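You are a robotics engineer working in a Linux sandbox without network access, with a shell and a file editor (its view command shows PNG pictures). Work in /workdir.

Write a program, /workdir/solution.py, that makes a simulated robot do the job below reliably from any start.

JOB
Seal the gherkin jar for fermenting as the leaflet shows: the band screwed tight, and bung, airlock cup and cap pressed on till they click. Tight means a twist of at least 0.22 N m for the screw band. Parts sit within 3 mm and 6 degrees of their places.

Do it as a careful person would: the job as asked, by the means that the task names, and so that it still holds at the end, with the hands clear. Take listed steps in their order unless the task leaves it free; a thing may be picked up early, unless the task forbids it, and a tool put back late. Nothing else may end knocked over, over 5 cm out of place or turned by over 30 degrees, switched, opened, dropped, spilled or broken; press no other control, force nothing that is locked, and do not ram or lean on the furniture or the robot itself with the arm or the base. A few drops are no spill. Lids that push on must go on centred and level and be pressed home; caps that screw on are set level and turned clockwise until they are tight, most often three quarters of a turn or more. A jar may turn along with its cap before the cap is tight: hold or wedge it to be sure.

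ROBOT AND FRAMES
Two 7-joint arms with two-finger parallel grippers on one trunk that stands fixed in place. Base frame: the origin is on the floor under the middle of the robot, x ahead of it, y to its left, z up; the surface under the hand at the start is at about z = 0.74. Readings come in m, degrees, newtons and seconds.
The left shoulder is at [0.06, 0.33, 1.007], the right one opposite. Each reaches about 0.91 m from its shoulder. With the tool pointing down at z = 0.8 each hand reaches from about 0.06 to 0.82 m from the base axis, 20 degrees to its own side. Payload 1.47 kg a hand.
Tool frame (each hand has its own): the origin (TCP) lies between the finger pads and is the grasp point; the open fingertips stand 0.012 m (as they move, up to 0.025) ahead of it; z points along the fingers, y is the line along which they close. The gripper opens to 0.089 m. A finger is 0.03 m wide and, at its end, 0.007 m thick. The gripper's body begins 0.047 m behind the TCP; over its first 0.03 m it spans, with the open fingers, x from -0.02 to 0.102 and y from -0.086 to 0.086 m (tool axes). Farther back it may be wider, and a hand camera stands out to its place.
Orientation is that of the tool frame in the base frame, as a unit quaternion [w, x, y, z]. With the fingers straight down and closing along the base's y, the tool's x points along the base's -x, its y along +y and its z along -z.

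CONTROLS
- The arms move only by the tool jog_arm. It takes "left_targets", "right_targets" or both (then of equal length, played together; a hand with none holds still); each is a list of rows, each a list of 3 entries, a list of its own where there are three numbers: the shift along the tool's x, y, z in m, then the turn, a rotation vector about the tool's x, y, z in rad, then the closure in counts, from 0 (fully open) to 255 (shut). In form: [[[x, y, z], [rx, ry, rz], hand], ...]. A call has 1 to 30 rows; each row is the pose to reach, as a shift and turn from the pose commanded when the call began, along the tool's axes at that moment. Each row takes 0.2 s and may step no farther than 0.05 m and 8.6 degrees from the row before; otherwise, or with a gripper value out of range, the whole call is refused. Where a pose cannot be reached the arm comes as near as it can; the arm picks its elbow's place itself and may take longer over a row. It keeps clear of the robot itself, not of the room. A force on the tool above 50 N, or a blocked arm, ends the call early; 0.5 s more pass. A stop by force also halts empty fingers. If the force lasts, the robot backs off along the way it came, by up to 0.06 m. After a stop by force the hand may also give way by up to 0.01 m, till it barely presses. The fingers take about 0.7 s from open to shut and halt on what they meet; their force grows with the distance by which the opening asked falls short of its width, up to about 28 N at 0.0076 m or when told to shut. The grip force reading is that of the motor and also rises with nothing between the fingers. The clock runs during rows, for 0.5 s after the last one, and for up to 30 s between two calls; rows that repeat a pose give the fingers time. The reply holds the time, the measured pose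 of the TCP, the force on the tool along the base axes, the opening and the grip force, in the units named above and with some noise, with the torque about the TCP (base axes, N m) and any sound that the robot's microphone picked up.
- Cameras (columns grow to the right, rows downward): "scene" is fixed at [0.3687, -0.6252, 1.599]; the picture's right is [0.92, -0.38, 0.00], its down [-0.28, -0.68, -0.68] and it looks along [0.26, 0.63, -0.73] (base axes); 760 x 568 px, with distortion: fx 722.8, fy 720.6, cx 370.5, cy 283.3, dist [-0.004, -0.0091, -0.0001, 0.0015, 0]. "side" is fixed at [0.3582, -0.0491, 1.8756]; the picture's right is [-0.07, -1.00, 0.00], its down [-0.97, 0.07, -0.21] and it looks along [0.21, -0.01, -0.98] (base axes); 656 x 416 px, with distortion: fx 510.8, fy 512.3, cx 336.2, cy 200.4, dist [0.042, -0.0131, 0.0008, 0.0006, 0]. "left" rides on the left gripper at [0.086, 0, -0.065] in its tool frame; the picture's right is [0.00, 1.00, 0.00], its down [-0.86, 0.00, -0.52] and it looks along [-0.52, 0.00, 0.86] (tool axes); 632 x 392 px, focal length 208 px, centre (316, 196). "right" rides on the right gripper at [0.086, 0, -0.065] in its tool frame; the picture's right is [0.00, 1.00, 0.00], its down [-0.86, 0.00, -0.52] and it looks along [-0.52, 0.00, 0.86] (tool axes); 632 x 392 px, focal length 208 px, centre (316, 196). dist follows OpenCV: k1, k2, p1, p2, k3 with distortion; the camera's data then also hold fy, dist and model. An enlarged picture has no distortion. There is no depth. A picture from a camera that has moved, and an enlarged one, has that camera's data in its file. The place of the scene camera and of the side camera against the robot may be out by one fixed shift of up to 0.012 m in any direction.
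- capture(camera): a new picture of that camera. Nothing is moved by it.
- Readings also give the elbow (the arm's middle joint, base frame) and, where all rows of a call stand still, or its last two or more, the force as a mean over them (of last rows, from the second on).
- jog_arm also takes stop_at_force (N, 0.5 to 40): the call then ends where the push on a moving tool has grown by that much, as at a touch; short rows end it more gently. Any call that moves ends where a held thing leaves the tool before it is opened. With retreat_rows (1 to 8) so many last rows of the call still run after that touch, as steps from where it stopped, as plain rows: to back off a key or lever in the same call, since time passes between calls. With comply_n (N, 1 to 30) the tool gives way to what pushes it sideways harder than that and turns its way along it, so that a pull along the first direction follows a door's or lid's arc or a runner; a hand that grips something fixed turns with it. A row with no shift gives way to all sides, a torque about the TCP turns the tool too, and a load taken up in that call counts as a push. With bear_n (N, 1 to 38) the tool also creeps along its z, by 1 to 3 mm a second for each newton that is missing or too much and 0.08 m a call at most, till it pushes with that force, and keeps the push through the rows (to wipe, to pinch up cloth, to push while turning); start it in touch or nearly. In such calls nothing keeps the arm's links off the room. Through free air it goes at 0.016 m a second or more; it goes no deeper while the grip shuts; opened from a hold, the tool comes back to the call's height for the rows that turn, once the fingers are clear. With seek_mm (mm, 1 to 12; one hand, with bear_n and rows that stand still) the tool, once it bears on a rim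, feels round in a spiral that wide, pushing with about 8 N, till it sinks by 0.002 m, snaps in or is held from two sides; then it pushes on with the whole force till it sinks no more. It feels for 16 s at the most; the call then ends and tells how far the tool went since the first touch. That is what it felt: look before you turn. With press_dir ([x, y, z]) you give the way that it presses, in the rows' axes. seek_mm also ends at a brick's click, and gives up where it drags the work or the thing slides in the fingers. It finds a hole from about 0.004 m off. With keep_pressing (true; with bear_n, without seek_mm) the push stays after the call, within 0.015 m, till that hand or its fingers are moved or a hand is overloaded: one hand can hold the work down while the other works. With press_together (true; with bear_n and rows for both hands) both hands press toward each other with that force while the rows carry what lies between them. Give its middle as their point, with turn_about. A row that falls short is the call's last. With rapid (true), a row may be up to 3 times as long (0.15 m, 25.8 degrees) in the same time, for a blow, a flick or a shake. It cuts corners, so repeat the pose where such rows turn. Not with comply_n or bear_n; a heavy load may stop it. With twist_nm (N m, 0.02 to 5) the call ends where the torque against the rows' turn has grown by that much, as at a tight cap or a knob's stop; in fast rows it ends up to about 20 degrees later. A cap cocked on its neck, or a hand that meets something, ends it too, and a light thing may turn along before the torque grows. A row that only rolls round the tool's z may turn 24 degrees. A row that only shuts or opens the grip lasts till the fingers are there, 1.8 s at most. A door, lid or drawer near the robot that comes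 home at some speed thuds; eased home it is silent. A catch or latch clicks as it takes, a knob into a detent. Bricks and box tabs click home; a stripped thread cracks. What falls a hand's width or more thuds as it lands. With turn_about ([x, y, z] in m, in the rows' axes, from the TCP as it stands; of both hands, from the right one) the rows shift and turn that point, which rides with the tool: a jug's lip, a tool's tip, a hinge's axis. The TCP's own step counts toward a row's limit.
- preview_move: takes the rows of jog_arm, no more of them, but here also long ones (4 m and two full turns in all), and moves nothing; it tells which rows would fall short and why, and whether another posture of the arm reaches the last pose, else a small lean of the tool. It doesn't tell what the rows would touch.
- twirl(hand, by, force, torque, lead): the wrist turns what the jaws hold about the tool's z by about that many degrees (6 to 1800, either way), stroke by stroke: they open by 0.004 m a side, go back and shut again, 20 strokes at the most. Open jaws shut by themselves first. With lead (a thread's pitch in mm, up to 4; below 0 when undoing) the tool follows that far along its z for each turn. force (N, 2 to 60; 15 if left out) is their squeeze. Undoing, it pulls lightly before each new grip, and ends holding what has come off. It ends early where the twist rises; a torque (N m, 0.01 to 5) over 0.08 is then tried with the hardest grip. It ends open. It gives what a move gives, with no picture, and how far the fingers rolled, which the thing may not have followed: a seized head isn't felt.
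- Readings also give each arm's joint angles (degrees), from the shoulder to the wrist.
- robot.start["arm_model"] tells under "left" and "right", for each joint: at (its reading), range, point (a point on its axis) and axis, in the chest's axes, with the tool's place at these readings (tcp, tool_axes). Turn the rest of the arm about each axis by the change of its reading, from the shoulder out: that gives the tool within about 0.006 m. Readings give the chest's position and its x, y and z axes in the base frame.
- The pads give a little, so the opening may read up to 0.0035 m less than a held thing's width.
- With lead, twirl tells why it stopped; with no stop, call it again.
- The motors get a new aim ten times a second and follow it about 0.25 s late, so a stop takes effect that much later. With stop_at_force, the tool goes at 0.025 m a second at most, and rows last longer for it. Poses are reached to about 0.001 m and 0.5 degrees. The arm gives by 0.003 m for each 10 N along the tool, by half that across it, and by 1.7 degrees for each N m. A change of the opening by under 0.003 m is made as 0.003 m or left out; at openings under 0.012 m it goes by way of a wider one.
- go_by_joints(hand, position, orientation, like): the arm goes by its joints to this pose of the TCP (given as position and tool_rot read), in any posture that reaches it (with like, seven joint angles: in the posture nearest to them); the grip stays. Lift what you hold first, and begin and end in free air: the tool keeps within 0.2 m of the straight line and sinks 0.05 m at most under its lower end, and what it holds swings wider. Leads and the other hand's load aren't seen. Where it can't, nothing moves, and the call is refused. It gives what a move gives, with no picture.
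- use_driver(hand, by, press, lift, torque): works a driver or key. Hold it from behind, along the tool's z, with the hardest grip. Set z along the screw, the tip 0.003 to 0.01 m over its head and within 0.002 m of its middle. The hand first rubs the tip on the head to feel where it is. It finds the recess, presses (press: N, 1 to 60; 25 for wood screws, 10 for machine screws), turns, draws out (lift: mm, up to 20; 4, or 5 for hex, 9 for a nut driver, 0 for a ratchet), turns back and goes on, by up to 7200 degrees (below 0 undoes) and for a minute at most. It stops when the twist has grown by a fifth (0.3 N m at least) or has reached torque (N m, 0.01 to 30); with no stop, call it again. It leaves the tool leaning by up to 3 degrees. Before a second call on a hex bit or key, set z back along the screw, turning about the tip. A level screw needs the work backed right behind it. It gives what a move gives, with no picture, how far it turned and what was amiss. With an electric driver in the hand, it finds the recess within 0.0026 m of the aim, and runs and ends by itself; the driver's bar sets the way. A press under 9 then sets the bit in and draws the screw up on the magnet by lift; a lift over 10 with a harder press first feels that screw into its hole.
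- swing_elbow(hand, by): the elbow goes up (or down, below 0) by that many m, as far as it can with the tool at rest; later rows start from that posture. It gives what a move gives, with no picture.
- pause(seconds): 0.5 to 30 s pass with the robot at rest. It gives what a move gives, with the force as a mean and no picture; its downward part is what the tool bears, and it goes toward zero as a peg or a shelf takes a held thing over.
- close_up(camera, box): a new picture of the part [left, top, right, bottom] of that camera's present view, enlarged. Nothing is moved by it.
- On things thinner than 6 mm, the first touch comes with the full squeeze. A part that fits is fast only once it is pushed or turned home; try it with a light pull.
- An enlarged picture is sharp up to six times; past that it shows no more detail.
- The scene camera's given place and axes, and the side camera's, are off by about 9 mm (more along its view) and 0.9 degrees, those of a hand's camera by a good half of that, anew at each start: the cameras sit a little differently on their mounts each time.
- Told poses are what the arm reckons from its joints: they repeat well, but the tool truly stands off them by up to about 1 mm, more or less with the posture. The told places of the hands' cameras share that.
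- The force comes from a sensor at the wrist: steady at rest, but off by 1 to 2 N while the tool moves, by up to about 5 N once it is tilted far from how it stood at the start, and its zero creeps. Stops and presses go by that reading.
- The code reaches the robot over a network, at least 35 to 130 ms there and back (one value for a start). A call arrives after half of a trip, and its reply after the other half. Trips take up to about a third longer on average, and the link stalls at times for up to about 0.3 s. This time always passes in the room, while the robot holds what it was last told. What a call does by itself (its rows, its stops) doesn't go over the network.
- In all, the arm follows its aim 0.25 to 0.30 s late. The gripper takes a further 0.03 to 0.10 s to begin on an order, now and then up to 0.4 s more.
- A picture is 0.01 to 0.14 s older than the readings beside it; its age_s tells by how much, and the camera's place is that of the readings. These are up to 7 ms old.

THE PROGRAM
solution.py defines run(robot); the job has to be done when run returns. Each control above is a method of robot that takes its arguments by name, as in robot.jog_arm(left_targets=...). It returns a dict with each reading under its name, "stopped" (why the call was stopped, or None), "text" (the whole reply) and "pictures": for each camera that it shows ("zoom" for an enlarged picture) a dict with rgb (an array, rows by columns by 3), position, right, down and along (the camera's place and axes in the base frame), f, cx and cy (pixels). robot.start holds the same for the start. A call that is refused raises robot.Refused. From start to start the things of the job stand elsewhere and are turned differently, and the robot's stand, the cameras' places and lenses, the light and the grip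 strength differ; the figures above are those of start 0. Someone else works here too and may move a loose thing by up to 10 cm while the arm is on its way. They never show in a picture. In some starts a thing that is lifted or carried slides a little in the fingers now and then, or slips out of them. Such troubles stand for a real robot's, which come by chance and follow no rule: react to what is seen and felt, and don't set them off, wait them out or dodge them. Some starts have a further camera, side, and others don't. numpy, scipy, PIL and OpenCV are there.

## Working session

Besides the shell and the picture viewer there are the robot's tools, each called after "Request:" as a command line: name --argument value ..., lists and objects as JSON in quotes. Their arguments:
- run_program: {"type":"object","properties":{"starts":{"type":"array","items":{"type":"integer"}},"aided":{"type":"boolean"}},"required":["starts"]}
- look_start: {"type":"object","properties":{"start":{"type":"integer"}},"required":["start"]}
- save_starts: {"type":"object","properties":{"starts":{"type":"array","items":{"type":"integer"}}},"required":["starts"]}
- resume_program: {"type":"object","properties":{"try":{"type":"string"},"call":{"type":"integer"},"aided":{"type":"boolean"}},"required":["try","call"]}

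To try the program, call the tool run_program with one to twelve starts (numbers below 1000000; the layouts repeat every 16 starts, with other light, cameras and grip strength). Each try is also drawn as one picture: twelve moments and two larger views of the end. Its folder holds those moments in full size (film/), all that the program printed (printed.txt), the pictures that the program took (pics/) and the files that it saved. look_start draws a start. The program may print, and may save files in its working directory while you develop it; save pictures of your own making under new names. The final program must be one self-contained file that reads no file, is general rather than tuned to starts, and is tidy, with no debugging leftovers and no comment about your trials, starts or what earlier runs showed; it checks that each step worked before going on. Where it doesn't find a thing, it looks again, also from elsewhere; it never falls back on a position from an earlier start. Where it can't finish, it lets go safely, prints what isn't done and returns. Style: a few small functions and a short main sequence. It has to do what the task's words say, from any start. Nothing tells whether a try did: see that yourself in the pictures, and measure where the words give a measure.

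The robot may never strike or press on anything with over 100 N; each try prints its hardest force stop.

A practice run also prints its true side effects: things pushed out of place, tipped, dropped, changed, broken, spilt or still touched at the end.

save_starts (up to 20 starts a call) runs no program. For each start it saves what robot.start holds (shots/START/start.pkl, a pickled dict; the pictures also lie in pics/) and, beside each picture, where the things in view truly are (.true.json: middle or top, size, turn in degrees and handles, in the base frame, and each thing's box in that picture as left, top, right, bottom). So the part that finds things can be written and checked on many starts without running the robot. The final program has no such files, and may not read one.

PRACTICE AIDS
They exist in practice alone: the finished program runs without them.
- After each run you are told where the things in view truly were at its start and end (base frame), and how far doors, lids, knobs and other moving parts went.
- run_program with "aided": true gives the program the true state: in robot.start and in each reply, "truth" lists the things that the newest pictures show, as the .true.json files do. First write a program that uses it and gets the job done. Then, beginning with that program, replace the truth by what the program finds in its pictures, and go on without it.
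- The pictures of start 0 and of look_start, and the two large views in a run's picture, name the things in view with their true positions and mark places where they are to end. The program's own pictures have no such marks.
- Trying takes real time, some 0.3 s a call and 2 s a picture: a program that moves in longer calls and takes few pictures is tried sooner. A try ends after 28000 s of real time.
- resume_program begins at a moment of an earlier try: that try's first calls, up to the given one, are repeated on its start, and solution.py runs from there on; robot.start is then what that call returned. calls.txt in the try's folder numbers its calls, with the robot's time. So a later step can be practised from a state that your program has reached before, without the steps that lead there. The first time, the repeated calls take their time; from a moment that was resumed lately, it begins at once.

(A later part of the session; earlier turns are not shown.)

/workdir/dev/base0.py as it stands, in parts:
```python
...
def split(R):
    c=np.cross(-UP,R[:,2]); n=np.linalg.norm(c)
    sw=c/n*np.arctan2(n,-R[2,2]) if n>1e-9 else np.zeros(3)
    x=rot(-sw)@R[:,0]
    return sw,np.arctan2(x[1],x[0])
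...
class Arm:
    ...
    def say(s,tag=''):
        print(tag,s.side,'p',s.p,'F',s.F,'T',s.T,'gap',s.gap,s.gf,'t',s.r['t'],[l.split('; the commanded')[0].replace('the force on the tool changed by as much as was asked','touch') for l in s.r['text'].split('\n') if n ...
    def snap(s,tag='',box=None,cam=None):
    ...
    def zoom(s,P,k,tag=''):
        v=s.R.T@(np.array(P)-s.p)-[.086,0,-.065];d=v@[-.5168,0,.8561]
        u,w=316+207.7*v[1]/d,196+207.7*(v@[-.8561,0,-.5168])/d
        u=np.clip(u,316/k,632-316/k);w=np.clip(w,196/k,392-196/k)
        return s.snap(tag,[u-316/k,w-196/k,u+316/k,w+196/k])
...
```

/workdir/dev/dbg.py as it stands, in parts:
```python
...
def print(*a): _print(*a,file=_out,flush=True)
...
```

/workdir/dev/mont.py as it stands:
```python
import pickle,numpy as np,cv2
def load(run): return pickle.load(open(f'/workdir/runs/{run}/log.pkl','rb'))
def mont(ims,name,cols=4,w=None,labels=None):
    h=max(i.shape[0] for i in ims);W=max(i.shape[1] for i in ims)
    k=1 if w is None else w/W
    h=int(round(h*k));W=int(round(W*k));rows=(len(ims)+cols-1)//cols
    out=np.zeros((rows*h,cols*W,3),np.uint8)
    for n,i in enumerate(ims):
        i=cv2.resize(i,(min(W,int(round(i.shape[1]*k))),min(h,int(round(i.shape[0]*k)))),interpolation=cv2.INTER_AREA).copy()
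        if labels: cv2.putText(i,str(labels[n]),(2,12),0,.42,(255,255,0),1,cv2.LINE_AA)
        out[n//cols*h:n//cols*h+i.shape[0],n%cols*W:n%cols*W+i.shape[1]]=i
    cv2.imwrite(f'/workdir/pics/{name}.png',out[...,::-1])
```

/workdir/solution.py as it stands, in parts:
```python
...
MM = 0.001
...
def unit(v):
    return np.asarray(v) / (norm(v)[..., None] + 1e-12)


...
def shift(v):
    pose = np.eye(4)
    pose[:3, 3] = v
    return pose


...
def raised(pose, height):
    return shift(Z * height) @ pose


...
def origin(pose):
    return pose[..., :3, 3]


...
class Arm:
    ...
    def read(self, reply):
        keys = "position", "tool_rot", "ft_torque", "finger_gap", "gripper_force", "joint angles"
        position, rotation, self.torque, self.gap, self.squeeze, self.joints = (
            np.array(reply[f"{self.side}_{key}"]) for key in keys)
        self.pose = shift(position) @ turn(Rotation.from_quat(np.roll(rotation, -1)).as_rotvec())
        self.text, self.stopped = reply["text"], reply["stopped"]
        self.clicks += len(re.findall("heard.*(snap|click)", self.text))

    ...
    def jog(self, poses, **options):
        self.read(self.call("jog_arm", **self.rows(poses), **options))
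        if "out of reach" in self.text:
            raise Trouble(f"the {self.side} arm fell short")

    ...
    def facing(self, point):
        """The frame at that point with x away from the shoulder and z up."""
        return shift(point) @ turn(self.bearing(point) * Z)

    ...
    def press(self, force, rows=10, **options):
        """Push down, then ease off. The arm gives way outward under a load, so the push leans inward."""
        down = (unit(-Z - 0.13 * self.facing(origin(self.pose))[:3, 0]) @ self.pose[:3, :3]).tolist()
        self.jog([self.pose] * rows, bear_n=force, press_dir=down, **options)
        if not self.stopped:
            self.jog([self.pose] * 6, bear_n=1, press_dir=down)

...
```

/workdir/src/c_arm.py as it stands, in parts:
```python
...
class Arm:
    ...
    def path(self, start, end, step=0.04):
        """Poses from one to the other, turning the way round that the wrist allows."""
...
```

View /workdir/runs/054_start2011/film.png

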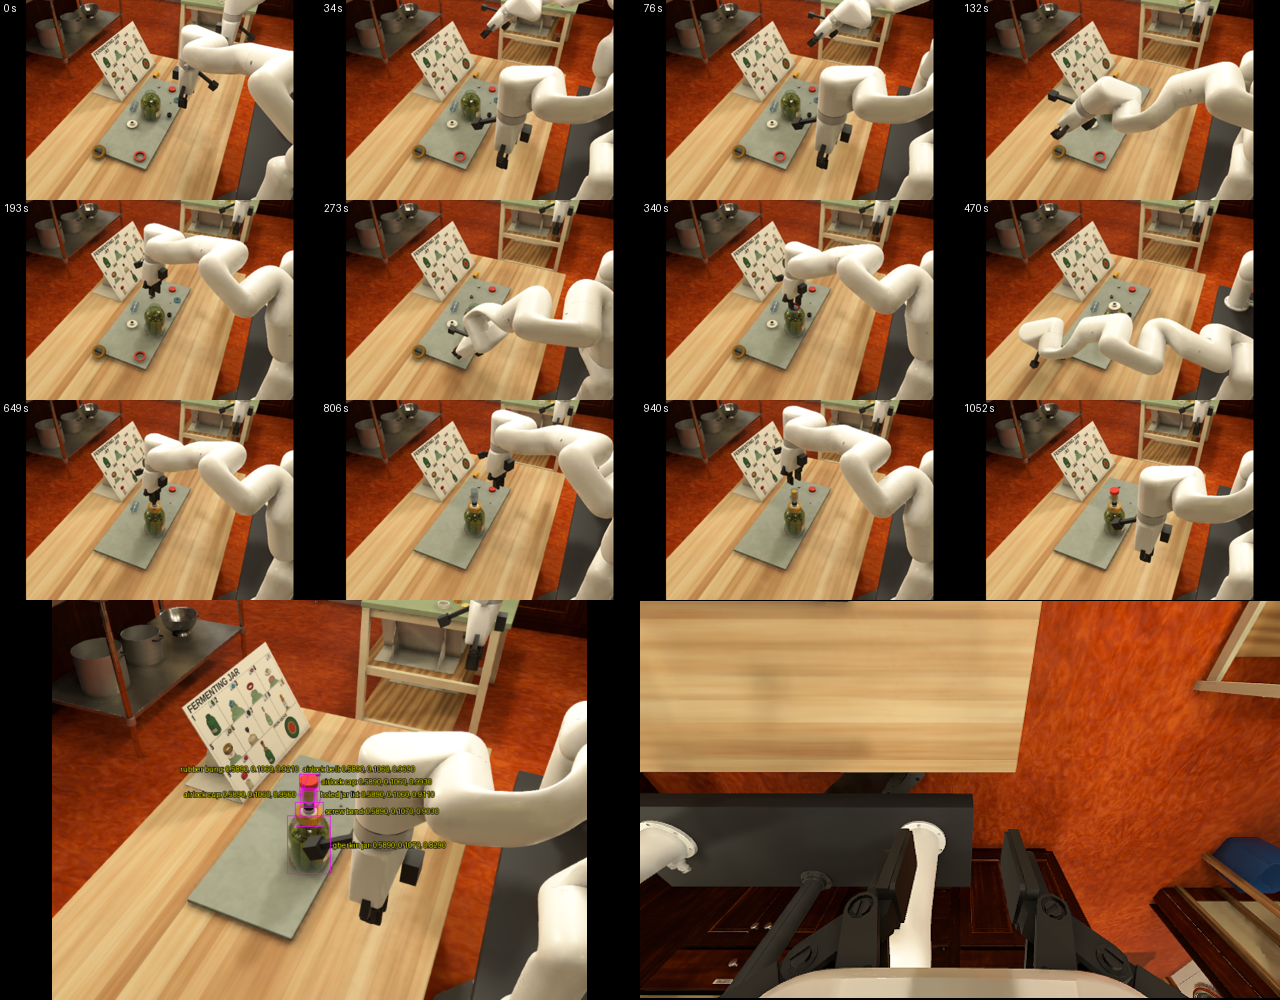

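```bash
cd /workdir && cat > dev/ends.py <<'E'
import sys,glob,cv2
sys.path.insert(0,'/workdir/dev')
from mont import mont
ims=[];labs=[]
for r in sorted(glob.glob(f'/workdir/runs/{sys.argv[1]}_*')):
    P=sorted(glob.glob(r+'/pics/*zoom.png'),key=lambda p:int(p.split('/')[-1].split('_')[0]))
    for k in (-10,-1):
        i=cv2.imread(P[k])[...,::-1];ims.append(i[:,120:512]);labs.append(r.split('start')[-1]+' '+P[k].split('/')[-1][:4])
mont(ims,'ends',6,250,labs)
E
python dev/ends.py 054; awk '{d=$2-p; p=$2; printf "%s:%.1f%s ", $1,d,($4=="jog_arm"?"":substr($4,1,2))} END{print ""}' runs/054_start2006/calls.txt | fold -w 4000 | cut -c1-4000 | tail -n 2; ls runs/054_start2006/pics | grep png | tr '\n' ' '
```

```text
1:1.1pa 2:1.2pa 3:3.3go 4:3.5go 5:2.0 6:1.6 7:0.2cl 8:1.3 9:0.1cl 10:1.3 11:0.1cl 12:1.3 13:0.1cl 14:2.8 15:1.6 16:0.2cl 17:1.2 18:0.1cl 19:1.3 20:0.1cl 21:1.6 22:0.1cl 23:3.1 24:0.9go 25:2.0 26:0.2ca 27:2.0 28:0.2ca 29:2.0 30:0.1ca 31:1.6 32:1.3go 33:2.8 34:0.1ca 35:2.8 36:0.2ca 37:2.6 38:0.1ca 39:6.5 40:0.1cl 41:1.7 42:0.1cl 43:4.7 44:0.1cl 45:1.9 46:0.2cl 47:6.8 48:0.8go 49:2.8 50:0.2cl 51:1.6 52:0.2cl 53:6.4 54:0.2cl 55:1.8 56:0.1cl 57:7.2 58:0.2cl 59:2.4 60:0.1cl 61:8.5 62:1.3go 63:2.0 64:0.1cl 65:1.7 66:0.2cl 67:6.8 68:0.1cl 69:2.5 70:0.1cl 71:10.4 72:0.2cl 73:1.7 74:0.2cl 75:8.9 76:0.1cl 77:2.0 78:0.2cl 79:4.1pr 80:1.2 81:2.5 82:0.3pr 83:1.5 84:0.1cl 85:1.6 86:0.2cl 87:1.1 88:1.2 89:0.8 90:0.9 91:1.0 92:2.8 93:1.3 94:4.3 95:1.7 96:1.2 97:1.7 98:0.2pr 99:1.5 100:0.1cl 101:1.8 102:0.2cl 103:1.0 104:1.6 105:0.7pr 106:0.9 107:1.4 108:1.0 109:0.3pr 110:1.7 111:0.1cl 112:1.6 113:0.2cl 114:0.8 115:1.4 116:1.0 117:2.9 118:0.3pr 119:1.4 120:0.2cl 121:1.4 122:0.2cl 123:0.9 124:1.6 125:0.9 126:0.9 127:0.8 128:2.9 129:1.2 130:1.6 131:0.2cl 132:4.4 133:0.1cl 134:1.2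 135:0.9 136:0.9 137:0.8 138:5.4 139:1.2 140:1.7 141:0.9 142:0.2pr 143:1.4 144:0.2cl 145:1.4 146:0.2cl 147:0.8 148:3.8 149:1.0go 150:0.5pr 151:3.0 152:1.3 153:0.9 154:0.2pr 155:1.3 156:0.1cl 157:1.8 158:0.2cl 159:1.3 160:1.2 161:1.0 162:3.2 163:0.3pr 164:1.2 165:0.2cl 166:1.6 167:0.2cl 168:1.2 169:2.0 170:0.8 171:0.9 172:0.9 173:2.6 174:1.5 175:1.4 176:0.2cl 177:2.0 178:2.1go 179:7.2 180:1.5 181:0.1cl 182:1.1 183:0.9 184:0.8 185:0.9 186:2.7 187:1.2 188:1.7 189:3.2 190:1.0go 191:3.8 192:2.2 193:1.5 194:0.8 195:0.9 196:0.9 197:2.6 198:1.3 199:1.2 200:2.9 201:1.2 202:1.3 203:1.8 204:1.9 205:1.4 206:1.3 207:0.8 208:1.1 209:0.8 210:2.5 211:2.7 212:1.8 213:2.7 214:1.5 215:0.8 216:0.8 217:0.3pr 218:1.6 219:0.2cl 220:1.6 221:0.1cl 222:0.9 223:3.6 224:0.9go 225:0.6pr 226:3.1 227:1.1 228:1.0 229:0.2pr 230:1.5 231:0.2cl 232:1.4 233:0.1cl 234:0.9 235:1.3 236:1.2 237:2.8 238:0.3pr 239:1.4 240:0.2cl 241:1.6 242:0.2cl 243:0.9 244:2.2 245:0.9 246:0.8 247:0.9 248:3.0 249:1.7 250:1.5 251:0.1cl 252:4.5 253:0.1cl 254:1.2 255:1.0 256:0.9 257:0.8 258:3.5 259:1.4 260:1.7 261:1.0 262:0.3pr 263:1.6 264:0.2cl 265:1.6 266:0.2cl 267:0.8 268:2.1 269:1.3 270:1.2 271:0.9 272:0.8 273:0.9 274:2.9 275:2.6 276:1.9 277:2.6 278:1.9 279:1.5 280:0.9 281:0.8 282:0.3pr 283:1.5 284:0.1cl 285:1.5 286:0.1cl 287:0.9 288:3.9 289:0.9go 290:0.5pr 291:3.8 292:2.2 293:1.0 294:0.3pr 295:1.6 296:0.1cl 297:1.5 298:0.1cl 299:0.9 300:1.4 301:1.1 302:4.4 303:0.3pr 304:2.2 305:0.1cl 306:1.6 307:0.1cl 308:0.9 309:2.2 310:0.8 311:0.9 312:0.8 313:3.0 314:2.0 315:1.4 316:0.2cl 317:6.4 318:0.1cl 319:1.1 320:4.6 321:2.2 322:1.9 323:1.3 324:1.7 325:1.4 326:1.2 327:0.3pr 328:1.5 329:0.1cl 330:1.6 331:0.2cl 332:0.8 333:1.7 334:1.1 335:1.6 336:0.8 337:0.9 338:0.9 339:2.4 340:0.9 341:1.0 342:0.8 343:2.8 344:1.1 345:4.8 346:6.7 347:1.2 348:1.3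 349:1.2 350:4.7 351:1.6 352:4.2 353:1.3 354:4.6 355:1.3 356:3.4 357:1.3 358:4.6 359:1.3 360:3.2 361:1.3 362:4.6 363:1.3 364:3.2 365:1.3 366:5.4 367:2.0 368:3.2 369:1.2 370:2.7 371:1.3 372:2.0 373:1.7 374:0.9 375:0.9 376:1.2 377:1.1 378:2.0 379:1.5 380:3.4 381:1.8go 382:2.9 383:1.6 384:1.6 385:0.2pr 386:1.5 387:0.1cl 388:2.3 389:0.1cl 390:0.9 391:3.6 392:0.9go 393:1.5pr 394:3.8 395:2.3 396:1.0 397:0.2pr 398:1.6 399:0.1cl 400:1.5 401:0.1cl 402:0.9 403:1.3 404:1.0 405:2.7 406:0.2pr 407:1.5 408:0.1cl 409:1.5 410:0.1cl 411:0.9 412:1.5 413:0.9 414:0.8 415:0.9 416:2.7 417:1.7 418:1.5 419:0.1cl 420:4.2 421:0.1cl 422:1.1 423:0.9 424:0.8 425:0.8 426:2.7 427:2.5 428:1.8 429:1.3 430:1.6 431:0.9 432:0.2pr 433:2.3 434:0.1cl 435:2.2 436:0.2cl 437:0.8 438:2.1 439:1.4 440:2.0 441:0.9 442:2.4 443:2.7 444:1.8 445:2.7 446:1.8 447:2.7 448:1.9 449:2.7 450:1.8 451:1.5 452:0.9 453:0.9 454:0.2pr 455:1.5 456:0.1cl 457:1.5 458:0.1cl 459:0.9 460:3.5 461:0.9go 462:0.5pr 463:3.4 464:1.7 465:0.9 466:0.2pr 467:1.6 468:0.2cl 469:1.7 470:0.2cl 471:1.1 472:1.3 473:1.2 474:4.8 475:0.3pr 476:1.4 477:0.2cl 478:1.7 479:0.1cl 480:1.2 481:1
.9 482:0.9 483:0.8 484:0.9 485:2.6 486:1.3 487:1.4 488:0.1cl 489:5.1 490:0.2cl 491:1.0 492:0.9 493:0.8 494:0.9 495:2.9 496:2.3 497:1.8 498:1.3 499:1.6 500:1.5 501:3.5 502:1.4go 503:3.0 504:0.3pr 505:1.6 506:0.1cl 507:2.2 508:0.2cl 509:0.8 510:1.5 511:1.3 512:1.3 513:0.9 514:0.8 515:0.9 516:3.0 517:2.6 518:1.9 519:2.6 520:1.9 521:3.2 522:1.8 523:3.1 524:1.9 525:0.8 526:1.6 527:1.7 528:0.2pr 529:1.1 530:0.1cl 531:1.6 532:0.1cl 533:1.3 534:4.5 535:1.6go 536:3.2pr 537:3.7 538:1.2 539:0.8 540:0.3pr 541:1.8 542:0.2cl 543:1.8 544:0.1cl 545:0.9 546:1.3 547:1.0 548:4.3 549:0.2pr 550:1.5 551:0.1cl 552:1.5 553:0.1cl 554:1.6 555:1.6 556:0.8 557:0.9 558:0.8 559:2.9 560:2.1 561:1.5 562:0.1cl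 563:5.9 564:0.2cl 565:1.1 566:0.8 567:1.2 568:0.8 569:4.4 570:1.6 571:1.2 572:1.6 573:4.3 574:1.6go 575:3.0 576:0.3pr 577:1.4 578:0.2cl 579:1.4 580:0.2cl 581:0.8 582:0.6pr 583:1.5 584:0.1cl 585:1.5 586:0.1cl 587:0.9 588:4.1 589:1.7go 590:0.8pr 591:3.8 592:2.6 593:1.0 594:0.2pr 595:1.7 596:0.1cl 597:1.7 598:0.1cl 599:0.8 600:1.4 601:1.1 602:3.2 603:0.3pr 604:1.5 605:0.1cl 606:1.5 607:0.1cl 608:0.9 609:1.6 610:0.9 611:0.8 612:0.9 613:2.6 614:1.8 615:1.4 616:0.2cl 617:5.0 618:0.2cl 619:1.0 620:0.9 621:0.8 622:0.9 623:2.7 624:2.2 625:1.9 626:1.3 627:1.7 628:1.1 629:0.3pr 630:1.3 631:0.1cl 632:1.5 633:0.1cl 634:1.1 635:1.4 636:1.3 637:1.2 638:0.9 639:0.9 640:0.8 641:3.0 642:2.6 643:1.9 644:2.6 645:1.9 646:2.6 647:1.9 648:2.6 649:1.9 650:1.4 651:0.9 652:0.8 653:0.3pr 654:1.6 655:0.1cl 656:1.4 657:0.2cl 658:0.9 659:4.3 660:1.6go 661:1.1pa 662:1.3 663:1.1pa 664:1.3 
000_left.png 000_right.png 000_scene.png 000_side.png 009_zoom.png 011_zoom.png 013_zoom.png 016_zoom.png 019_zoom.png 022_zoom.png 024_zoom.png 026_zoom.png 031_right.png 034_right.png 036_right.png 041_left.png 044_left.png 046_left.png 049_zoom.png 051_zoom.png 054_zoom.png 056_zoom.png 061_zoom.png 064_zoom.png 067_zoom.png 069_zoom.png 072_zoom.png 074_zoom.png 079_zoom.png 081_zoom.png 084_zoom.png 086_zoom.png 089_zoom.png 091_zoom.png 094_zoom.png 096_zoom.png 103_zoom.png 105_zoom.png 121_zoom.png 123_zoom.png 133_zoom.png 136_zoom.png 143_zoom.png 145_zoom.png 156_zoom.png 158_zoom.png 170_zoom.png 172_zoom.png 183_zoom.png 185_zoom.png 193_zoom.png 195_zoom.png 205_zoom.png 211_zoom.png 252_zoom.png 254_zoom.png 265_zoom.png 267_zoom.png 274_zoom.png 277_zoom.png 286_zoom.png 288_zoom.png 300_zoom.png 302_zoom.png 321_zoom.png 323_zoom.png 334_zoom.png 336_zoom.png 343_zoom.png 346_zoom.png 355_zoom.png 357_zoom.png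 369_zoom.png 371_zoom.png 431_zoom.png 433_zoom.png 444_zoom.png 446_zoom.png 453_zoom.png 455_zoom.png 464_zoom.png 466_zoom.png 480_zoom.png 482_zoom.png 503_zoom.png 505_zoom.png 515_zoom.png 517_zoom.png 525_zoom.png 527_zoom.png 536_zoom.png 538_zoom.png 555_zoom.png 557_zoom.png 580_zoom.png 582_zoom.png 592_zoom.png 594_zoom.png 601_zoom.png 603_zoom.png 613_zoom.png 615_zoom.png 629_zoom.png 631_zoom.png 635_zoom.png 637_zoom.png 648_zoom.png 650_zoom.png 657_zoom.png 659_zoom.png 668_zoom.png 670_zoom.png 684_zoom.png 686_zoom.png 708_zoom.png 710_zoom.png 
```

View /workdir/pics/ends.png

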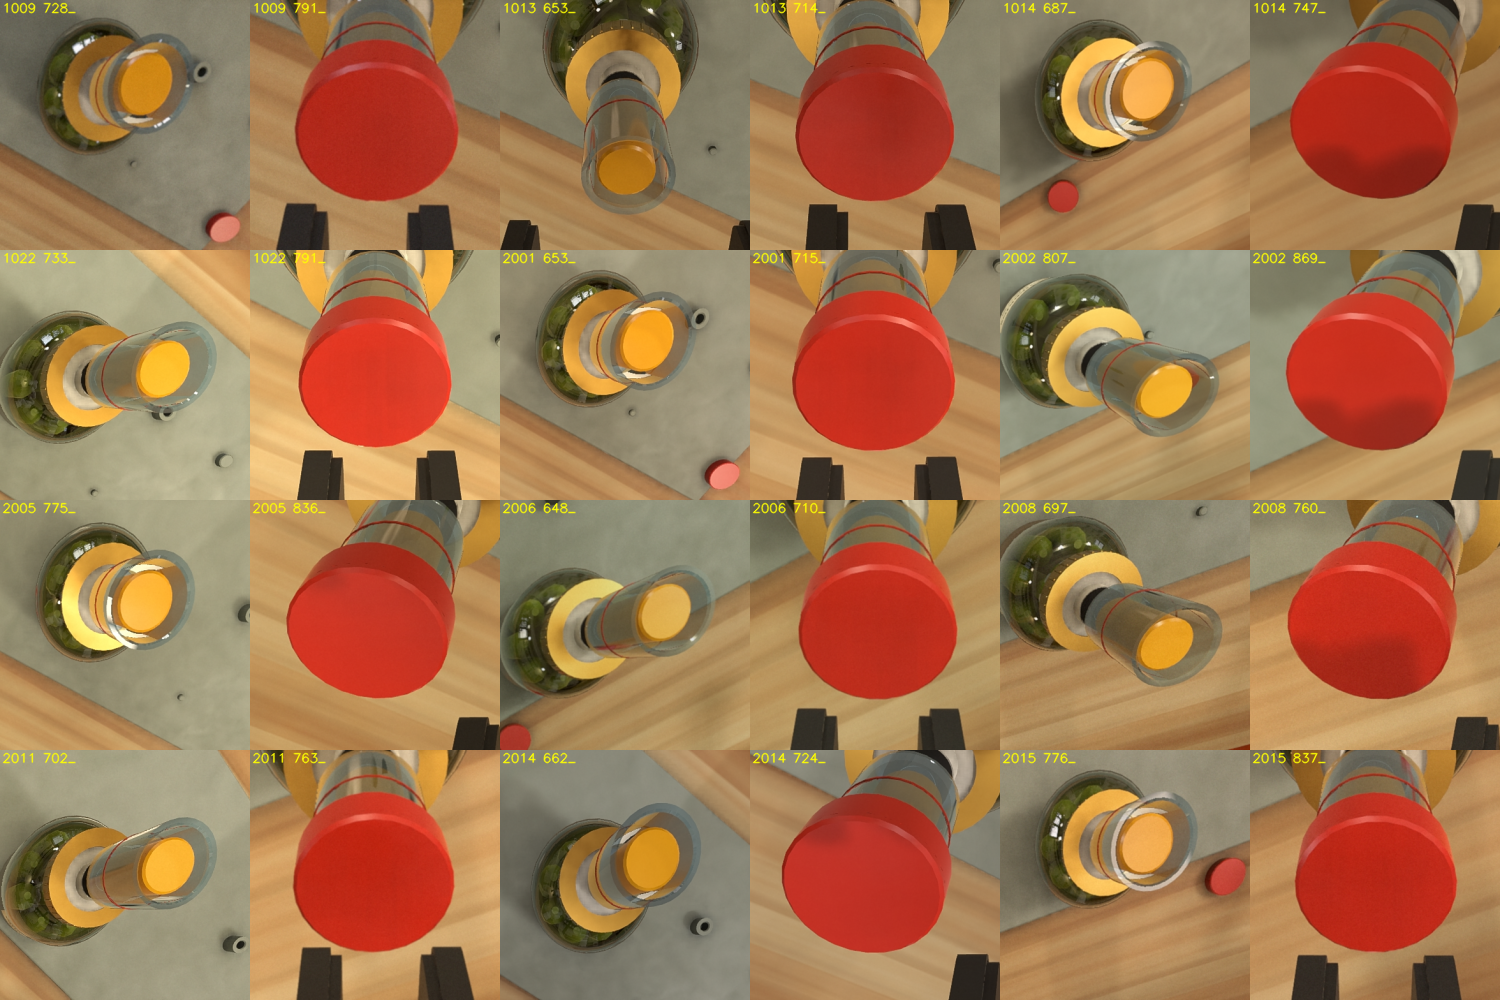

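```bash
cd /workdir && cat > dev/p1.py <<'E'

# ---- development only
def say(arm, reply, tag):
    print(tag, f"t {reply['t']:.1f}", (np.array(reply[arm.side+'_position'])*1e3).round(1), 'F', np.round(reply[arm.side+'_wrist_force'],1),
          [l[:200] for l in reply['text'].split('\n') if not l.startswith(('left_','right_','chest','t:'))])
_read=Arm.read
def _rd(s,r): _read(s,r); s.reply=r
Arm.read=_rd
_jog=Arm.jog
def _j(s,poses,**o):
    _jog(s,poses,**o); say(s,s.reply,str({k:v for k,v in o.items() if k!='press_dir'}))
Arm.jog=_j
def run(robot):
    arms=[Arm(robot,'right'),Arm(robot,'left')]
    arm=max(arms,key=lambda a:a.pose[0,3]); say(arm,robot.start,'start')
    for force in (8,18,28,38):
        if "passed its limit" not in arm.text:
            arm.press(force)
    arm.jog([raised(arm.pose, 0.02)] * 4)
E
cat final_v1.py dev/p1.py > solution.py
```

```text
(no output)
```

Request:
resume_program --try "054_start2006" --call 516

```text
start 2006: the program ran to its end; ended at 804 s after 11 calls; force stops 1, the hardest at 79 N; side effects: none; picture: runs/055_start2006/film.png
truly, at the start (base frame, m): gherkin jar middle [0.67, 0.037, 0.829], turned -107.0 degrees; pickle weight middle [0.496, 0.229, 0.751], turned -68.0 degrees; rubber jar seal middle [0.604, 0.303, 0.759], turned -147.0 degrees; holed jar lid middle [0.751, 0.137, 0.764], turned 90.0 degrees; airlock bell middle [0.75, -0.159, 0.777], turned 76.0 degrees; screw band middle [0.769, 0.378, 0.763], turned 13.0 degrees; rubber bung middle [0.502, -0.079, 0.75], turned -147.0 degrees; airlock cup middle [0.766, -0.024, 0.771], turned 106.0 degrees; airlock cap middle [0.501, 0.11, 0.747], turned -170.0 degrees; pickling board middle [0.66, 0.1, 0.755], turned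 -90.0 degrees
truly, at the end (base frame, m): gherkin jar middle [0.587, 0.039, 0.829], turned -111.0 degrees; pickle weight middle [0.588, 0.039, 0.889], turned -91.0 degrees; rubber jar seal middle [0.587, 0.039, 0.902], turned 178.0 degrees; holed jar lid middle [0.587, 0.039, 0.911], turned 80.0 degrees; airlock bell middle [0.75, -0.159, 0.777], turned 76.0 degrees; screw band middle [0.587, 0.039, 0.903], turned 157.0 degrees; rubber bung middle [0.587, 0.039, 0.921], turned -158.0 degrees; airlock cup middle [0.587, 0.039, 0.956], turned 174.0 degrees; airlock cap middle [0.501, 0.11, 0.747], turned -170.0 degrees; pickling board middle [0.66, 0.1, 0.755], turned -90.0 degrees; fermenting jar leaflet middle [0.93, -0.136, 0.873], turned -89.0 degrees
start t 781.3 [ 586.1   38.1 1023.7] F [-0.3  0.1  0.5] ["left joints allow a turn about the tool's z of: [190.0, -180.0]", 'stops so far: 1, the hardest at 79 N', "stopped in row 12 (left hand): the force on the tool changed by as much as was asked; the commanded pose now lies on the row's line, as far along as the tool got"]
{'bear_n': 8} t 786.8 [581.6  41.8 982.8] F [-0.5  0.3  0.1] ["left joints allow a turn about the tool's z of: [190.0, -180.0]", 'stops so far: 1, the hardest at 79 N']
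{'bear_n': 1} t 788.7 [581.3  41.8 980.2] F [-0.2  0.3 -0.1] ["left joints allow a turn about the tool's z of: [190.0, -180.0]", 'stops so far: 1, the hardest at 79 N']
{'bear_n': 18} t 791.3 [578.9  43.  951.6] F [-2.3  1.8 17.5] ["left joints allow a turn about the tool's z of: [200.0, -180.0]", 'stops so far: 1, the hardest at 79 N']
{'bear_n': 1} t 793.1 [578.2  42.9 951.9] F [-0.3  0.3  0.8] ["left joints allow a turn about the tool's z of: [190.0, -180.0]", 'stops so far: 1, the hardest at 79 N']
{'bear_n': 28} t 795.8 [579.2  42.8 950.3] F [-3.5  3.1 27.9] ["left joints allow a turn about the tool's z of: [200.0, -180.0]", 'heard: snap', 'stops so far: 1, the hardest at 79 N']
{'bear_n': 1} t 797.7 [578.2  43.5 950.4] F [0.  0.3 2.5] ["left joints allow a turn about the tool's z of: [190.0, -180.0]", 'stops so far: 1, the hardest at 79 N']
{'bear_n': 38} t 800.3 [580.   42.2 950.4] F [-5.9  4.8 39.5] ["left joints allow a turn about the tool's z of: [200.0, -180.0]", 'stops so far: 1, the hardest at 79 N']
{'bear_n': 1} t 802.1 [578.   43.5 950.6] F [-0.3  0.3  1.2] ["left joints allow a turn about the tool's z of: [190.0, -180.0]", 'stops so far: 1, the hardest at 79 N']
{} t 803.6 [577.3  43.2 970. ] F [-0.1  0.3  0.4] ["left joints allow a turn about the tool's z of: [190.0, -180.0]", 'stops so far: 1, the hardest at 79 N']
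```

```bash
cd /workdir && python - <<'E'
s=open('dev/p1.py').read()
s=s[:s.index('def run')]
open('dev/p0.py','w').write(s.replace("if not l.startswith(('left_','right_','chest','t:'))","if not l.startswith(('left_','right_','chest','t:')) and 'joints allow' not in l"))
open('dev/p1.py','w').write('''def run(robot):
    arms=[Arm(robot,'right'),Arm(robot,'left')]
    arm=max(arms,key=lambda a:a.pose[0,3]); say(arm,robot.start,'start')
    arm.closure=int(round((89.8-36)/0.355))
    for force in (5,15,25,35):
        if "passed its limit" not in arm.text:
            arm.press(force)
    arm.jog([raised(arm.pose, 0.02)] * 4)
''')
E
cat final_v1.py dev/p0.py dev/p1.py > solution.py
```

```text
(no output)
```

Request:
resume_program --try "054_start2006" --call 210

```text
start 2006: the program ran to its end; ended at 343 s after 11 calls; force stops 0; side effects: none; picture: runs/056_start2006/film.png
truly, at the start (base frame, m): gherkin jar middle [0.67, 0.037, 0.829], turned -107.0 degrees; pickle weight middle [0.496, 0.229, 0.751], turned -68.0 degrees; rubber jar seal middle [0.604, 0.303, 0.759], turned -147.0 degrees; holed jar lid middle [0.751, 0.137, 0.764], turned 90.0 degrees; airlock bell middle [0.75, -0.159, 0.777], turned 76.0 degrees; screw band middle [0.769, 0.378, 0.763], turned 13.0 degrees; rubber bung middle [0.502, -0.079, 0.75], turned -147.0 degrees; airlock cup middle [0.766, -0.024, 0.771], turned 106.0 degrees; airlock cap middle [0.501, 0.11, 0.747], turned -170.0 degrees; pickling board middle [0.66, 0.1, 0.755], turned -90.0 degrees
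truly, at the end (base frame, m): gherkin jar middle [0.589, 0.042, 0.829], turned -110.0 degrees; pickle weight middle [0.589, 0.041, 0.889], turned -90.0 degrees; rubber jar seal middle [0.589, 0.042, 0.902], turned 179.0 degrees; holed jar lid middle [0.751, 0.137, 0.764], turned 90.0 degrees; airlock bell middle [0.75, -0.159, 0.777], turned 76.0 degrees; screw band middle [0.769, 0.378, 0.763], turned 13.0 degrees; rubber bung middle [0.502, -0.079, 0.75], turned -147.0 degrees; airlock cup middle [0.763, -0.025, 0.771], turned -166.0 degrees; airlock cap middle [0.501, 0.11, 0.747], turned -170.0 degrees; pickling board middle [0.66, 0.1, 0.755], turned -90.0 degrees; fermenting jar leaflet middle [0.93, -0.136, 0.873], turned -89.0 degrees
start t 321.7 [591.6  41.  937.4] F [ 0.2  0.1 -0.1] ["stopped in row 9 (left hand): the force on the tool changed by as much as was asked; the commanded pose now lies on the row's line, as far along as the tool got"]
{'bear_n': 5} t 326.6 [591.7  41.4 936.3] F [-0.1  0.3  4.8] []
{'bear_n': 1} t 328.5 [591.4  41.5 936.4] F [0.5 0.1 1. ] []
{'bear_n': 15} t 331.1 [591.3  41.7 931.7] F [-1.1  1.2 15.7] []
{'bear_n': 1} t 333.0 [590.5  41.8 931.9] F [-0.7 -0.7  1.3] []
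{'bear_n': 25} t 335.6 [591.6  41.1 931. ] F [-4.5  1.2 25.8] []
{'bear_n': 1} t 337.4 [591.   41.6 931.9] F [-0.4 -0.5  1.2] ['stopped in row 6 (left hand): the held thing left the tool; the commanded pose is now the measured one']
{'bear_n': 35} t 340.1 [591.1  41.6 931. ] F [-9.8  6.5 37.5] []
{'bear_n': 1} t 341.9 [591.3  41.5 932. ] F [ 0.5 -0.2  0.7] ['stopped in row 6 (left hand): the held thing left the tool; the commanded pose is now the measured one']
{} t 343.4 [591.3  41.1 952. ] F [ 0.   0.  -0.4] []
```

```bash
cd /workdir && cat > dev/p2.py <<'E'
def run(robot):
    arms=[Arm(robot,'right'),Arm(robot,'left')]
    arm=max(arms,key=lambda a:a.pose[0,3]); say(arm,robot.start,'start'); print([l for l in robot.start['text'].split('\n') if 'stop' in l])
E
cat final_v1.py dev/p0.py dev/p2.py > solution.py
for f in runs/*/out.txt; do awk -v f=$(echo $f | cut -d/ -f2) '/^==/{part=$2} /passed its limit/{print f, part, substr($0,1,330)}' $f; done | sed 's/T \[[^]]*\]//' | tail -40; ls runs/*/out.txt | wc -l
```

```text
029_start66 bung 625 press<press_home left -5.3 l [591.5  44.  956. ] F [-2.1  1.   3.1]  gap 0.0097 0.0 ['heard: snap', 'stops so far: 1, the hardest at 50 N', 'stopped in row 6 (left hand): the force on the tool passed its limit at 50 N (the readings are from after the stop)']
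029_start68 bung 662 press<press_home left -6.6 l [566.2  16.7 956.2] F [-0.5  0.5  0.9]  gap 0.0086 0.1 ['heard: snap', 'stops so far: 1, the hardest at 50 N', 'stopped in row 6 (left hand): the force on the tool passed its limit at 50 N (the readings are from after the stop)']
029_start71 bung 600 press<press_home left -7.8 l [616.5  69.  956.1] F [-0.1  0.4  0.4]  gap 0.0096 0.1 ['heard: snap', 'stops so far: 1, the hardest at 50 N', 'stopped in row 6 (left hand): the force on the tool passed its limit at 50 N (the readings are from after the stop)']
029_start73 bung 857 press<press_home left -8.2 l [607.7  20.3 956. ] F [0.3 0.2 1.8]  gap 0.0084 0.1 ['heard: snap', 'stops so far: 1, the hardest at 63 N', 'stopped in row 7 (left hand): the force on the tool passed its limit at 63 N (the readings are from after the stop)']
034_start92 bung 656 press<press_home left -4.4 r [642.1 -66.6 956.3] F [-0.3 -0.3  1.2]  gap 0.0096 0.2 ['heard: snap', 'stops so far: 1, the hardest at 50 N', 'stopped in row 6 (right hand): the force on the tool passed its limit at 50 N (the readings are from after the stop)']
036_start108 bung 721 press<press_home left -4.9 r [638.4 -66.4 956. ] F [-0.8 -0.1  1.6]  gap 0.0094 0.0 ['heard: snap', 'stops so far: 1, the hardest at 50 N', 'stopped in row 6 (right hand): the force on the tool passed its limit at 50 N (the readings are from after the stop)']
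040_start116 seal 326 press<press_home left -4.4 l [567.3  22.3 931.4] F [-1.1  1.1  1.7]  gap 0.0361 0.3 ['stops so far: 1, the hardest at 75 N', 'stopped in row 5 (left hand): the force on the tool passed its limit at 75 N (the readings are from after the stop)']
040_start121 bung 924 press<press_home left -4.2 l [615.7   6.2 956.4] F [ 0.2 -0.1  1.3]  gap 0.0075 0.0 ['heard: snap', 'stops so far: 1, the hardest at 50 N', 'stopped in row 6 (left hand): the force on the tool passed its limit at 50 N (the readings are from after the stop)']
040_start122 bung 836 press<press_home left -4.7 r [630.8 -39.3 956.1] F [-0.5 -0.1  1.1]  gap 0.0088 0.1 ['heard: snap', 'stops so far: 1, the hardest at 50 N', 'stopped in row 6 (right hand): the force on the tool passed its limit at 50 N (the readings are from after the stop)']
040_start125 bung 664 press<press_home left -4.7 l [597.7 117.  956.5] F [-0.1 -1.5  1.1]  gap 0.0081 0.0 ['heard: snap', 'stops so far: 1, the hardest at 50 N', 'stopped in row 6 (left hand): the force on the tool passed its limit at 50 N (the readings are from after the stop)']
052_start129 bung 694 press<press_home left -4.3 r [573.4 -72.1 956.3] F [0.9 0.  1.2]  gap 0.0093 0.1 ['heard: snap', 'stops so far: 1, the hardest at 50 N', 'stopped in row 5 (right hand): the force on the tool passed its limit at 50 N (the readings are from after the stop)']
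118
```

Request:
resume_program --try "054_start2006" --call 213

```text
start 2006: the program ran to its end; ended at 331 s after 2 calls; force stops 1, the hardest at 79 N; side effects: pickle seal is still touched; picture: runs/057_start2006/film.png
truly, at the start (base frame, m): gherkin jar middle [0.67, 0.037, 0.829], turned -107.0 degrees; pickle weight middle [0.496, 0.229, 0.751], turned -68.0 degrees; rubber jar seal middle [0.604, 0.303, 0.759], turned -147.0 degrees; holed jar lid middle [0.751, 0.137, 0.764], turned 90.0 degrees; airlock bell middle [0.75, -0.159, 0.777], turned 76.0 degrees; screw band middle [0.769, 0.378, 0.763], turned 13.0 degrees; rubber bung middle [0.502, -0.079, 0.75], turned -147.0 degrees; airlock cup middle [0.766, -0.024, 0.771], turned 106.0 degrees; airlock cap middle [0.501, 0.11, 0.747], turned -170.0 degrees; pickling board middle [0.66, 0.1, 0.755], turned -90.0 degrees
truly, at the end (base frame, m): gherkin jar middle [0.586, 0.04, 0.829], turned -111.0 degrees; pickle weight middle [0.588, 0.04, 0.889], turned -90.0 degrees; rubber jar seal middle [0.587, 0.039, 0.902], turned 178.0 degrees; holed jar lid middle [0.751, 0.137, 0.764], turned 90.0 degrees; airlock bell middle [0.75, -0.159, 0.777], turned 76.0 degrees; screw band middle [0.769, 0.378, 0.763], turned 13.0 degrees; rubber bung middle [0.502, -0.079, 0.75], turned -147.0 degrees; airlock cup middle [0.763, -0.025, 0.771], turned -166.0 degrees; airlock cap middle [0.501, 0.11, 0.747], turned -170.0 degrees; pickling board middle [0.66, 0.1, 0.755], turned -90.0 degrees; fermenting jar leaflet middle [0.93, -0.136, 0.873], turned -89.0 degrees
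start t 328.9 [592.   40.6 932. ] F [-1.8  1.2  2.6] ['stops so far: 1, the hardest at 79 N', 'stopped in row 10 (left hand): the force on the tool passed its limit at 79 N (the readings are from after the stop); the commanded pose is now the measured one']
['stops so far: 1, the hardest at 79 N', 'stopped in row 10 (left hand): the force on the tool passed its limit at 79 N (the readings are from after the stop); the commanded pose is now the measured one']
```

```bash
cd /workdir && cp final_v1.py solution.py && for f in runs/040*/out.txt runs/052*/out.txt; do echo -n "$(echo $f | cut -d/ -f2): "; awk '/^==/{part=$2} part=="seal" && /<press_home/{print}' $f | python3 -c "
import sys,re
o=[]
for l in sys.stdin:
    m=re.findall(r'\[([^\]]*)\]',l);z=float(m[0].split()[2]);F=float(m[1].split()[2]);o.append(f'{z}@{F:.0f}'+('!' if 'passed' in l else '')+('h' if 'heard' in l else ''))
print(' '.join(o))"; done; for p in lid bung cup cap; do echo == $p; for f in runs/052*/out.txt; do echo -n "$(echo $f | cut -d/ -f2): "; awk -v p=$p '/^==/{part=$2} part==p && /<press_home/{print}' $f | python3 -c "
import sys,re
o=[]
for l in sys.stdin:
    m=re.findall(r'\[([^\]]*)\]',l);z=float(m[0].split()[2]);F=float(m[1].split()[2]);o.append(f'{z}@{F:.0f}'+('!' if 'passed' in l else '')+('h' if 'heard' in l else ''))
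print(' '.join(o))"; done; done
```

```text
040_start112: 937.0@1 931.1@36 931.7@1
040_start114: 936.9@0 931.0@37 931.4@0
040_start115: 935.6@0 930.3@37 930.9@1
040_start116: 935.8@-0 931.4@2!
040_start118: 937.1@0 930.7@37 931.4@1
040_start119: 936.3@-0 930.2@36 931.4@-1
040_start120: 937.1@1 930.8@37 931.2@1
040_start121: 937.2@-0 931.3@36 931.8@0
040_start122: 936.7@0 930.8@36 931.6@1
040_start123: 936.8@0 930.9@36 931.4@1
040_start124: 936.5@1 929.7@36 930.8@1
040_start125: 937.7@0 931.0@37 931.9@1
052_start128: 935.0@0 934.4@5 930.9@16 930.7@26 931.3@0 930.6@36
052_start129: 937.3@1 937.0@5 934.8@15 931.2@26 931.8@1 931.1@37 931.7@0
052_start131: 936.3@-0 935.8@6 931.6@16 932.3@0 931.5@27 931.2@36 932.1@0
052_start133: 936.4@0 935.3@4 930.5@14 931.0@26 931.5@1 930.8@37
052_start135: 937.3@0 936.6@5 931.3@16 930.9@26 931.6@1 930.5@37 931.4@1
052_start136: 936.8@1 935.8@6 931.5@15 931.5@27 931.9@1 931.3@37 932.1@1
052_start137: 936.0@1 935.9@6 929.9@14 930.3@26 930.5@36
052_start138: 936.7@0 936.0@5 930.3@15 930.8@26 932.0@1 931.0@36 931.8@1
052_start139: 936.1@0 935.1@5 931.0@15 930.8@26 931.4@1 930.8@37 931.4@1
052_start140: 937.0@-0 936.6@5 930.9@15 930.6@26 931.1@1 930.3@37 931.2@0
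052_start142: 934.3@1 934.0@5 929.7@16 929.4@25 929.9@1 929.3@36
052_start143: 937.5@-0 936.7@5 931.6@16 931.4@27 931.9@-0 931.1@37
== lid
052_start128: 945.9@-0 945.9@11 945.8@21
052_start129: 946.2@0 946.1@11 946.0@21
052_start131: 946.5@0 946.4@11 946.3@21
052_start133: 946.2@1 946.0@10 946.0@21
052_start135: 946.1@0 946.0@10 945.9@20
052_start136: 946.5@-0 946.3@11 946.3@21
052_start137: 945.5@0 945.4@10 945.3@21
052_start138: 946.4@0 946.2@10 946.2@21
052_start139: 945.9@1 945.9@10 945.8@21
052_start140: 945.8@0 945.7@10 945.7@20
052_start142: 944.4@1 944.3@10 944.3@21
052_start143: 946.5@0 946.4@10 946.4@22
== bung
052_start128: 964.3@-0 963.4@8 960.6@19 955.9@28h 955.7@40
052_start129: 960.9@1 960.8@9 960.5@19 956.3@1!h
052_start131: 961.6@0 961.5@7 956.5@18h 956.5@29 956.5@39
052_start133: 962.8@1 962.5@8 960.7@18 955.8@26h 956.0@39
052_start135: 961.6@0 961.6@9 959.8@18 955.9@29h 955.9@40
052_start136: 963.5@0 963.3@8 961.0@19 960.0@30 956.4@39h
052_start137: 960.6@0 960.5@9 955.6@16h 955.5@28 955.5@39
052_start138: 961.8@0 961.7@9 960.4@18 956.2@29h 956.2@39 956.1@0
052_start139: 961.6@1 961.4@8 960.1@18 955.6@29h 955.5@39 955.6@2
052_start140: 963.4@0 961.5@8 959.2@18 955.7@30h 955.6@40
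052_start142: 962.2@0 959.6@8 954.5@18h 954.5@30 954.5@40
052_start143: 961.1@-0 961.1@8 956.6@19h 956.6@29 956.6@39
== cup
052_start128: 1022.2@-1 1022.0@8 1021.5@18 1020.5@30h 1020.5@39 1021.0@-0
052_start129: 1023.5@1 1023.2@7 1022.9@18 1022.5@29 1021.6@38h 1022.0@1
052_start131: 1023.6@1 1023.4@9 1023.1@19 1021.8@28h 1022.0@38 1022.6@1
052_start133: 1023.2@1 1023.0@8 1021.8@18h 1021.7@28 1021.6@38
052_start135: 1023.5@0 1023.2@8 1022.8@18 1021.8@29h 1021.7@39
052_start136: 1023.3@0 1023.1@8 1022.8@18 1021.4@28h 1021.4@39 1022.1@1
052_start137: 1023.0@1 1022.7@8 1022.0@18 1021.2@29h 1021.2@38
052_start138: 1023.5@0 1023.4@8 1022.9@18 1021.3@28h 1022.0@38
052_start139: 1023.2@1 1023.0@8 1022.7@19 1021.5@28h 1021.6@40 1022.0@1
052_start140: 1023.3@1 1023.0@8 1022.8@17 1021.1@28h 1022.0@1 1021.1@39 1022.0@1
052_start142: 1023.7@0 1023.5@8 1023.2@18 1022.2@29h 1021.8@39
052_start143: 1023.8@-0 1023.6@8 1023.4@18 1021.2@30h 1022.5@2 1021.0@38 1022.7@0
== cap
052_start128: 1026.4@-0 1026.0@8 1024.5@18h 1024.5@28 1023.9@38
052_start129: 1026.6@1 1026.4@8 1025.0@19h 1024.7@28 1024.8@39
052_start131: 1026.8@0 1026.5@8 1026.4@18 1025.1@29h 1024.9@39
052_start133: 1026.4@1 1026.1@8 1025.6@18 1024.7@28h 1024.5@38
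052_start135: 1026.4@0 1026.1@8 1024.6@18h 1024.5@28 1024.3@39 1025.1@1
052_start136: 1026.9@0 1026.6@9 1026.1@18 1024.9@28h 1024.4@39 1025.6@0
052_start137: 1025.7@1 1025.6@7 1025.0@19 1024.2@29h 1024.1@38
052_start138: 1026.6@0 1026.2@8 1025.0@18h 1024.9@29 1024.9@38
052_start139: 1026.0@2 1025.6@9 1024.6@18h 1024.4@29 1024.5@38
052_start140: 1026.1@1 1025.8@8 1025.2@18 1024.2@29h 1023.6@38
052_start142: 1024.7@0 1024.2@8 1022.9@18h 1022.7@28 1022.7@38
052_start143: 1026.7@-1 1026.3@8 1025.2@18h 1025.1@28 1024.9@39
```

```bash
cd /workdir && cat >> dev/p0.py <<'E'
def quick(robot,gap):
    arms=[]
    for side in ('right','left'):
        u=Arm.update;Arm.update=lambda s:s.read(robot.start);arms.append(Arm(robot,side));Arm.update=u
    arm=max(arms,key=lambda a:a.pose[0,3]); say(arm,robot.start,'start')
    arm.closure=int(round((89.8-gap)/0.355));return arm
def tsay(robot,arm):
    for c in (arm.side,):
        for x in robot.capture(camera=c).get('truth') or []:
            if x['name'] in ('gherkin jar','rubber jar seal','pickle weight'): print('   ',x['name'],x['centre'],x['yaw'],x['tilt'])
E
cat > dev/p3.py <<'E'
def run(robot):
    arm=quick(robot,36);tsay(robot,arm)
    down=unit(-Z - 0.13 * arm.facing(origin(arm.pose))[:3, 0])
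    for k in range(40):
        arm.jog([shift(0.5*MM*down)@arm.pose])
        if arm.reply[arm.side+'_wrist_force'][2]>34: break
    tsay(robot,arm)
    arm.jog([raised(arm.pose, 0.03)] * 4)
E
cat final_v1.py dev/p0.py dev/p3.py > solution.py
```

```text
(no output)
```

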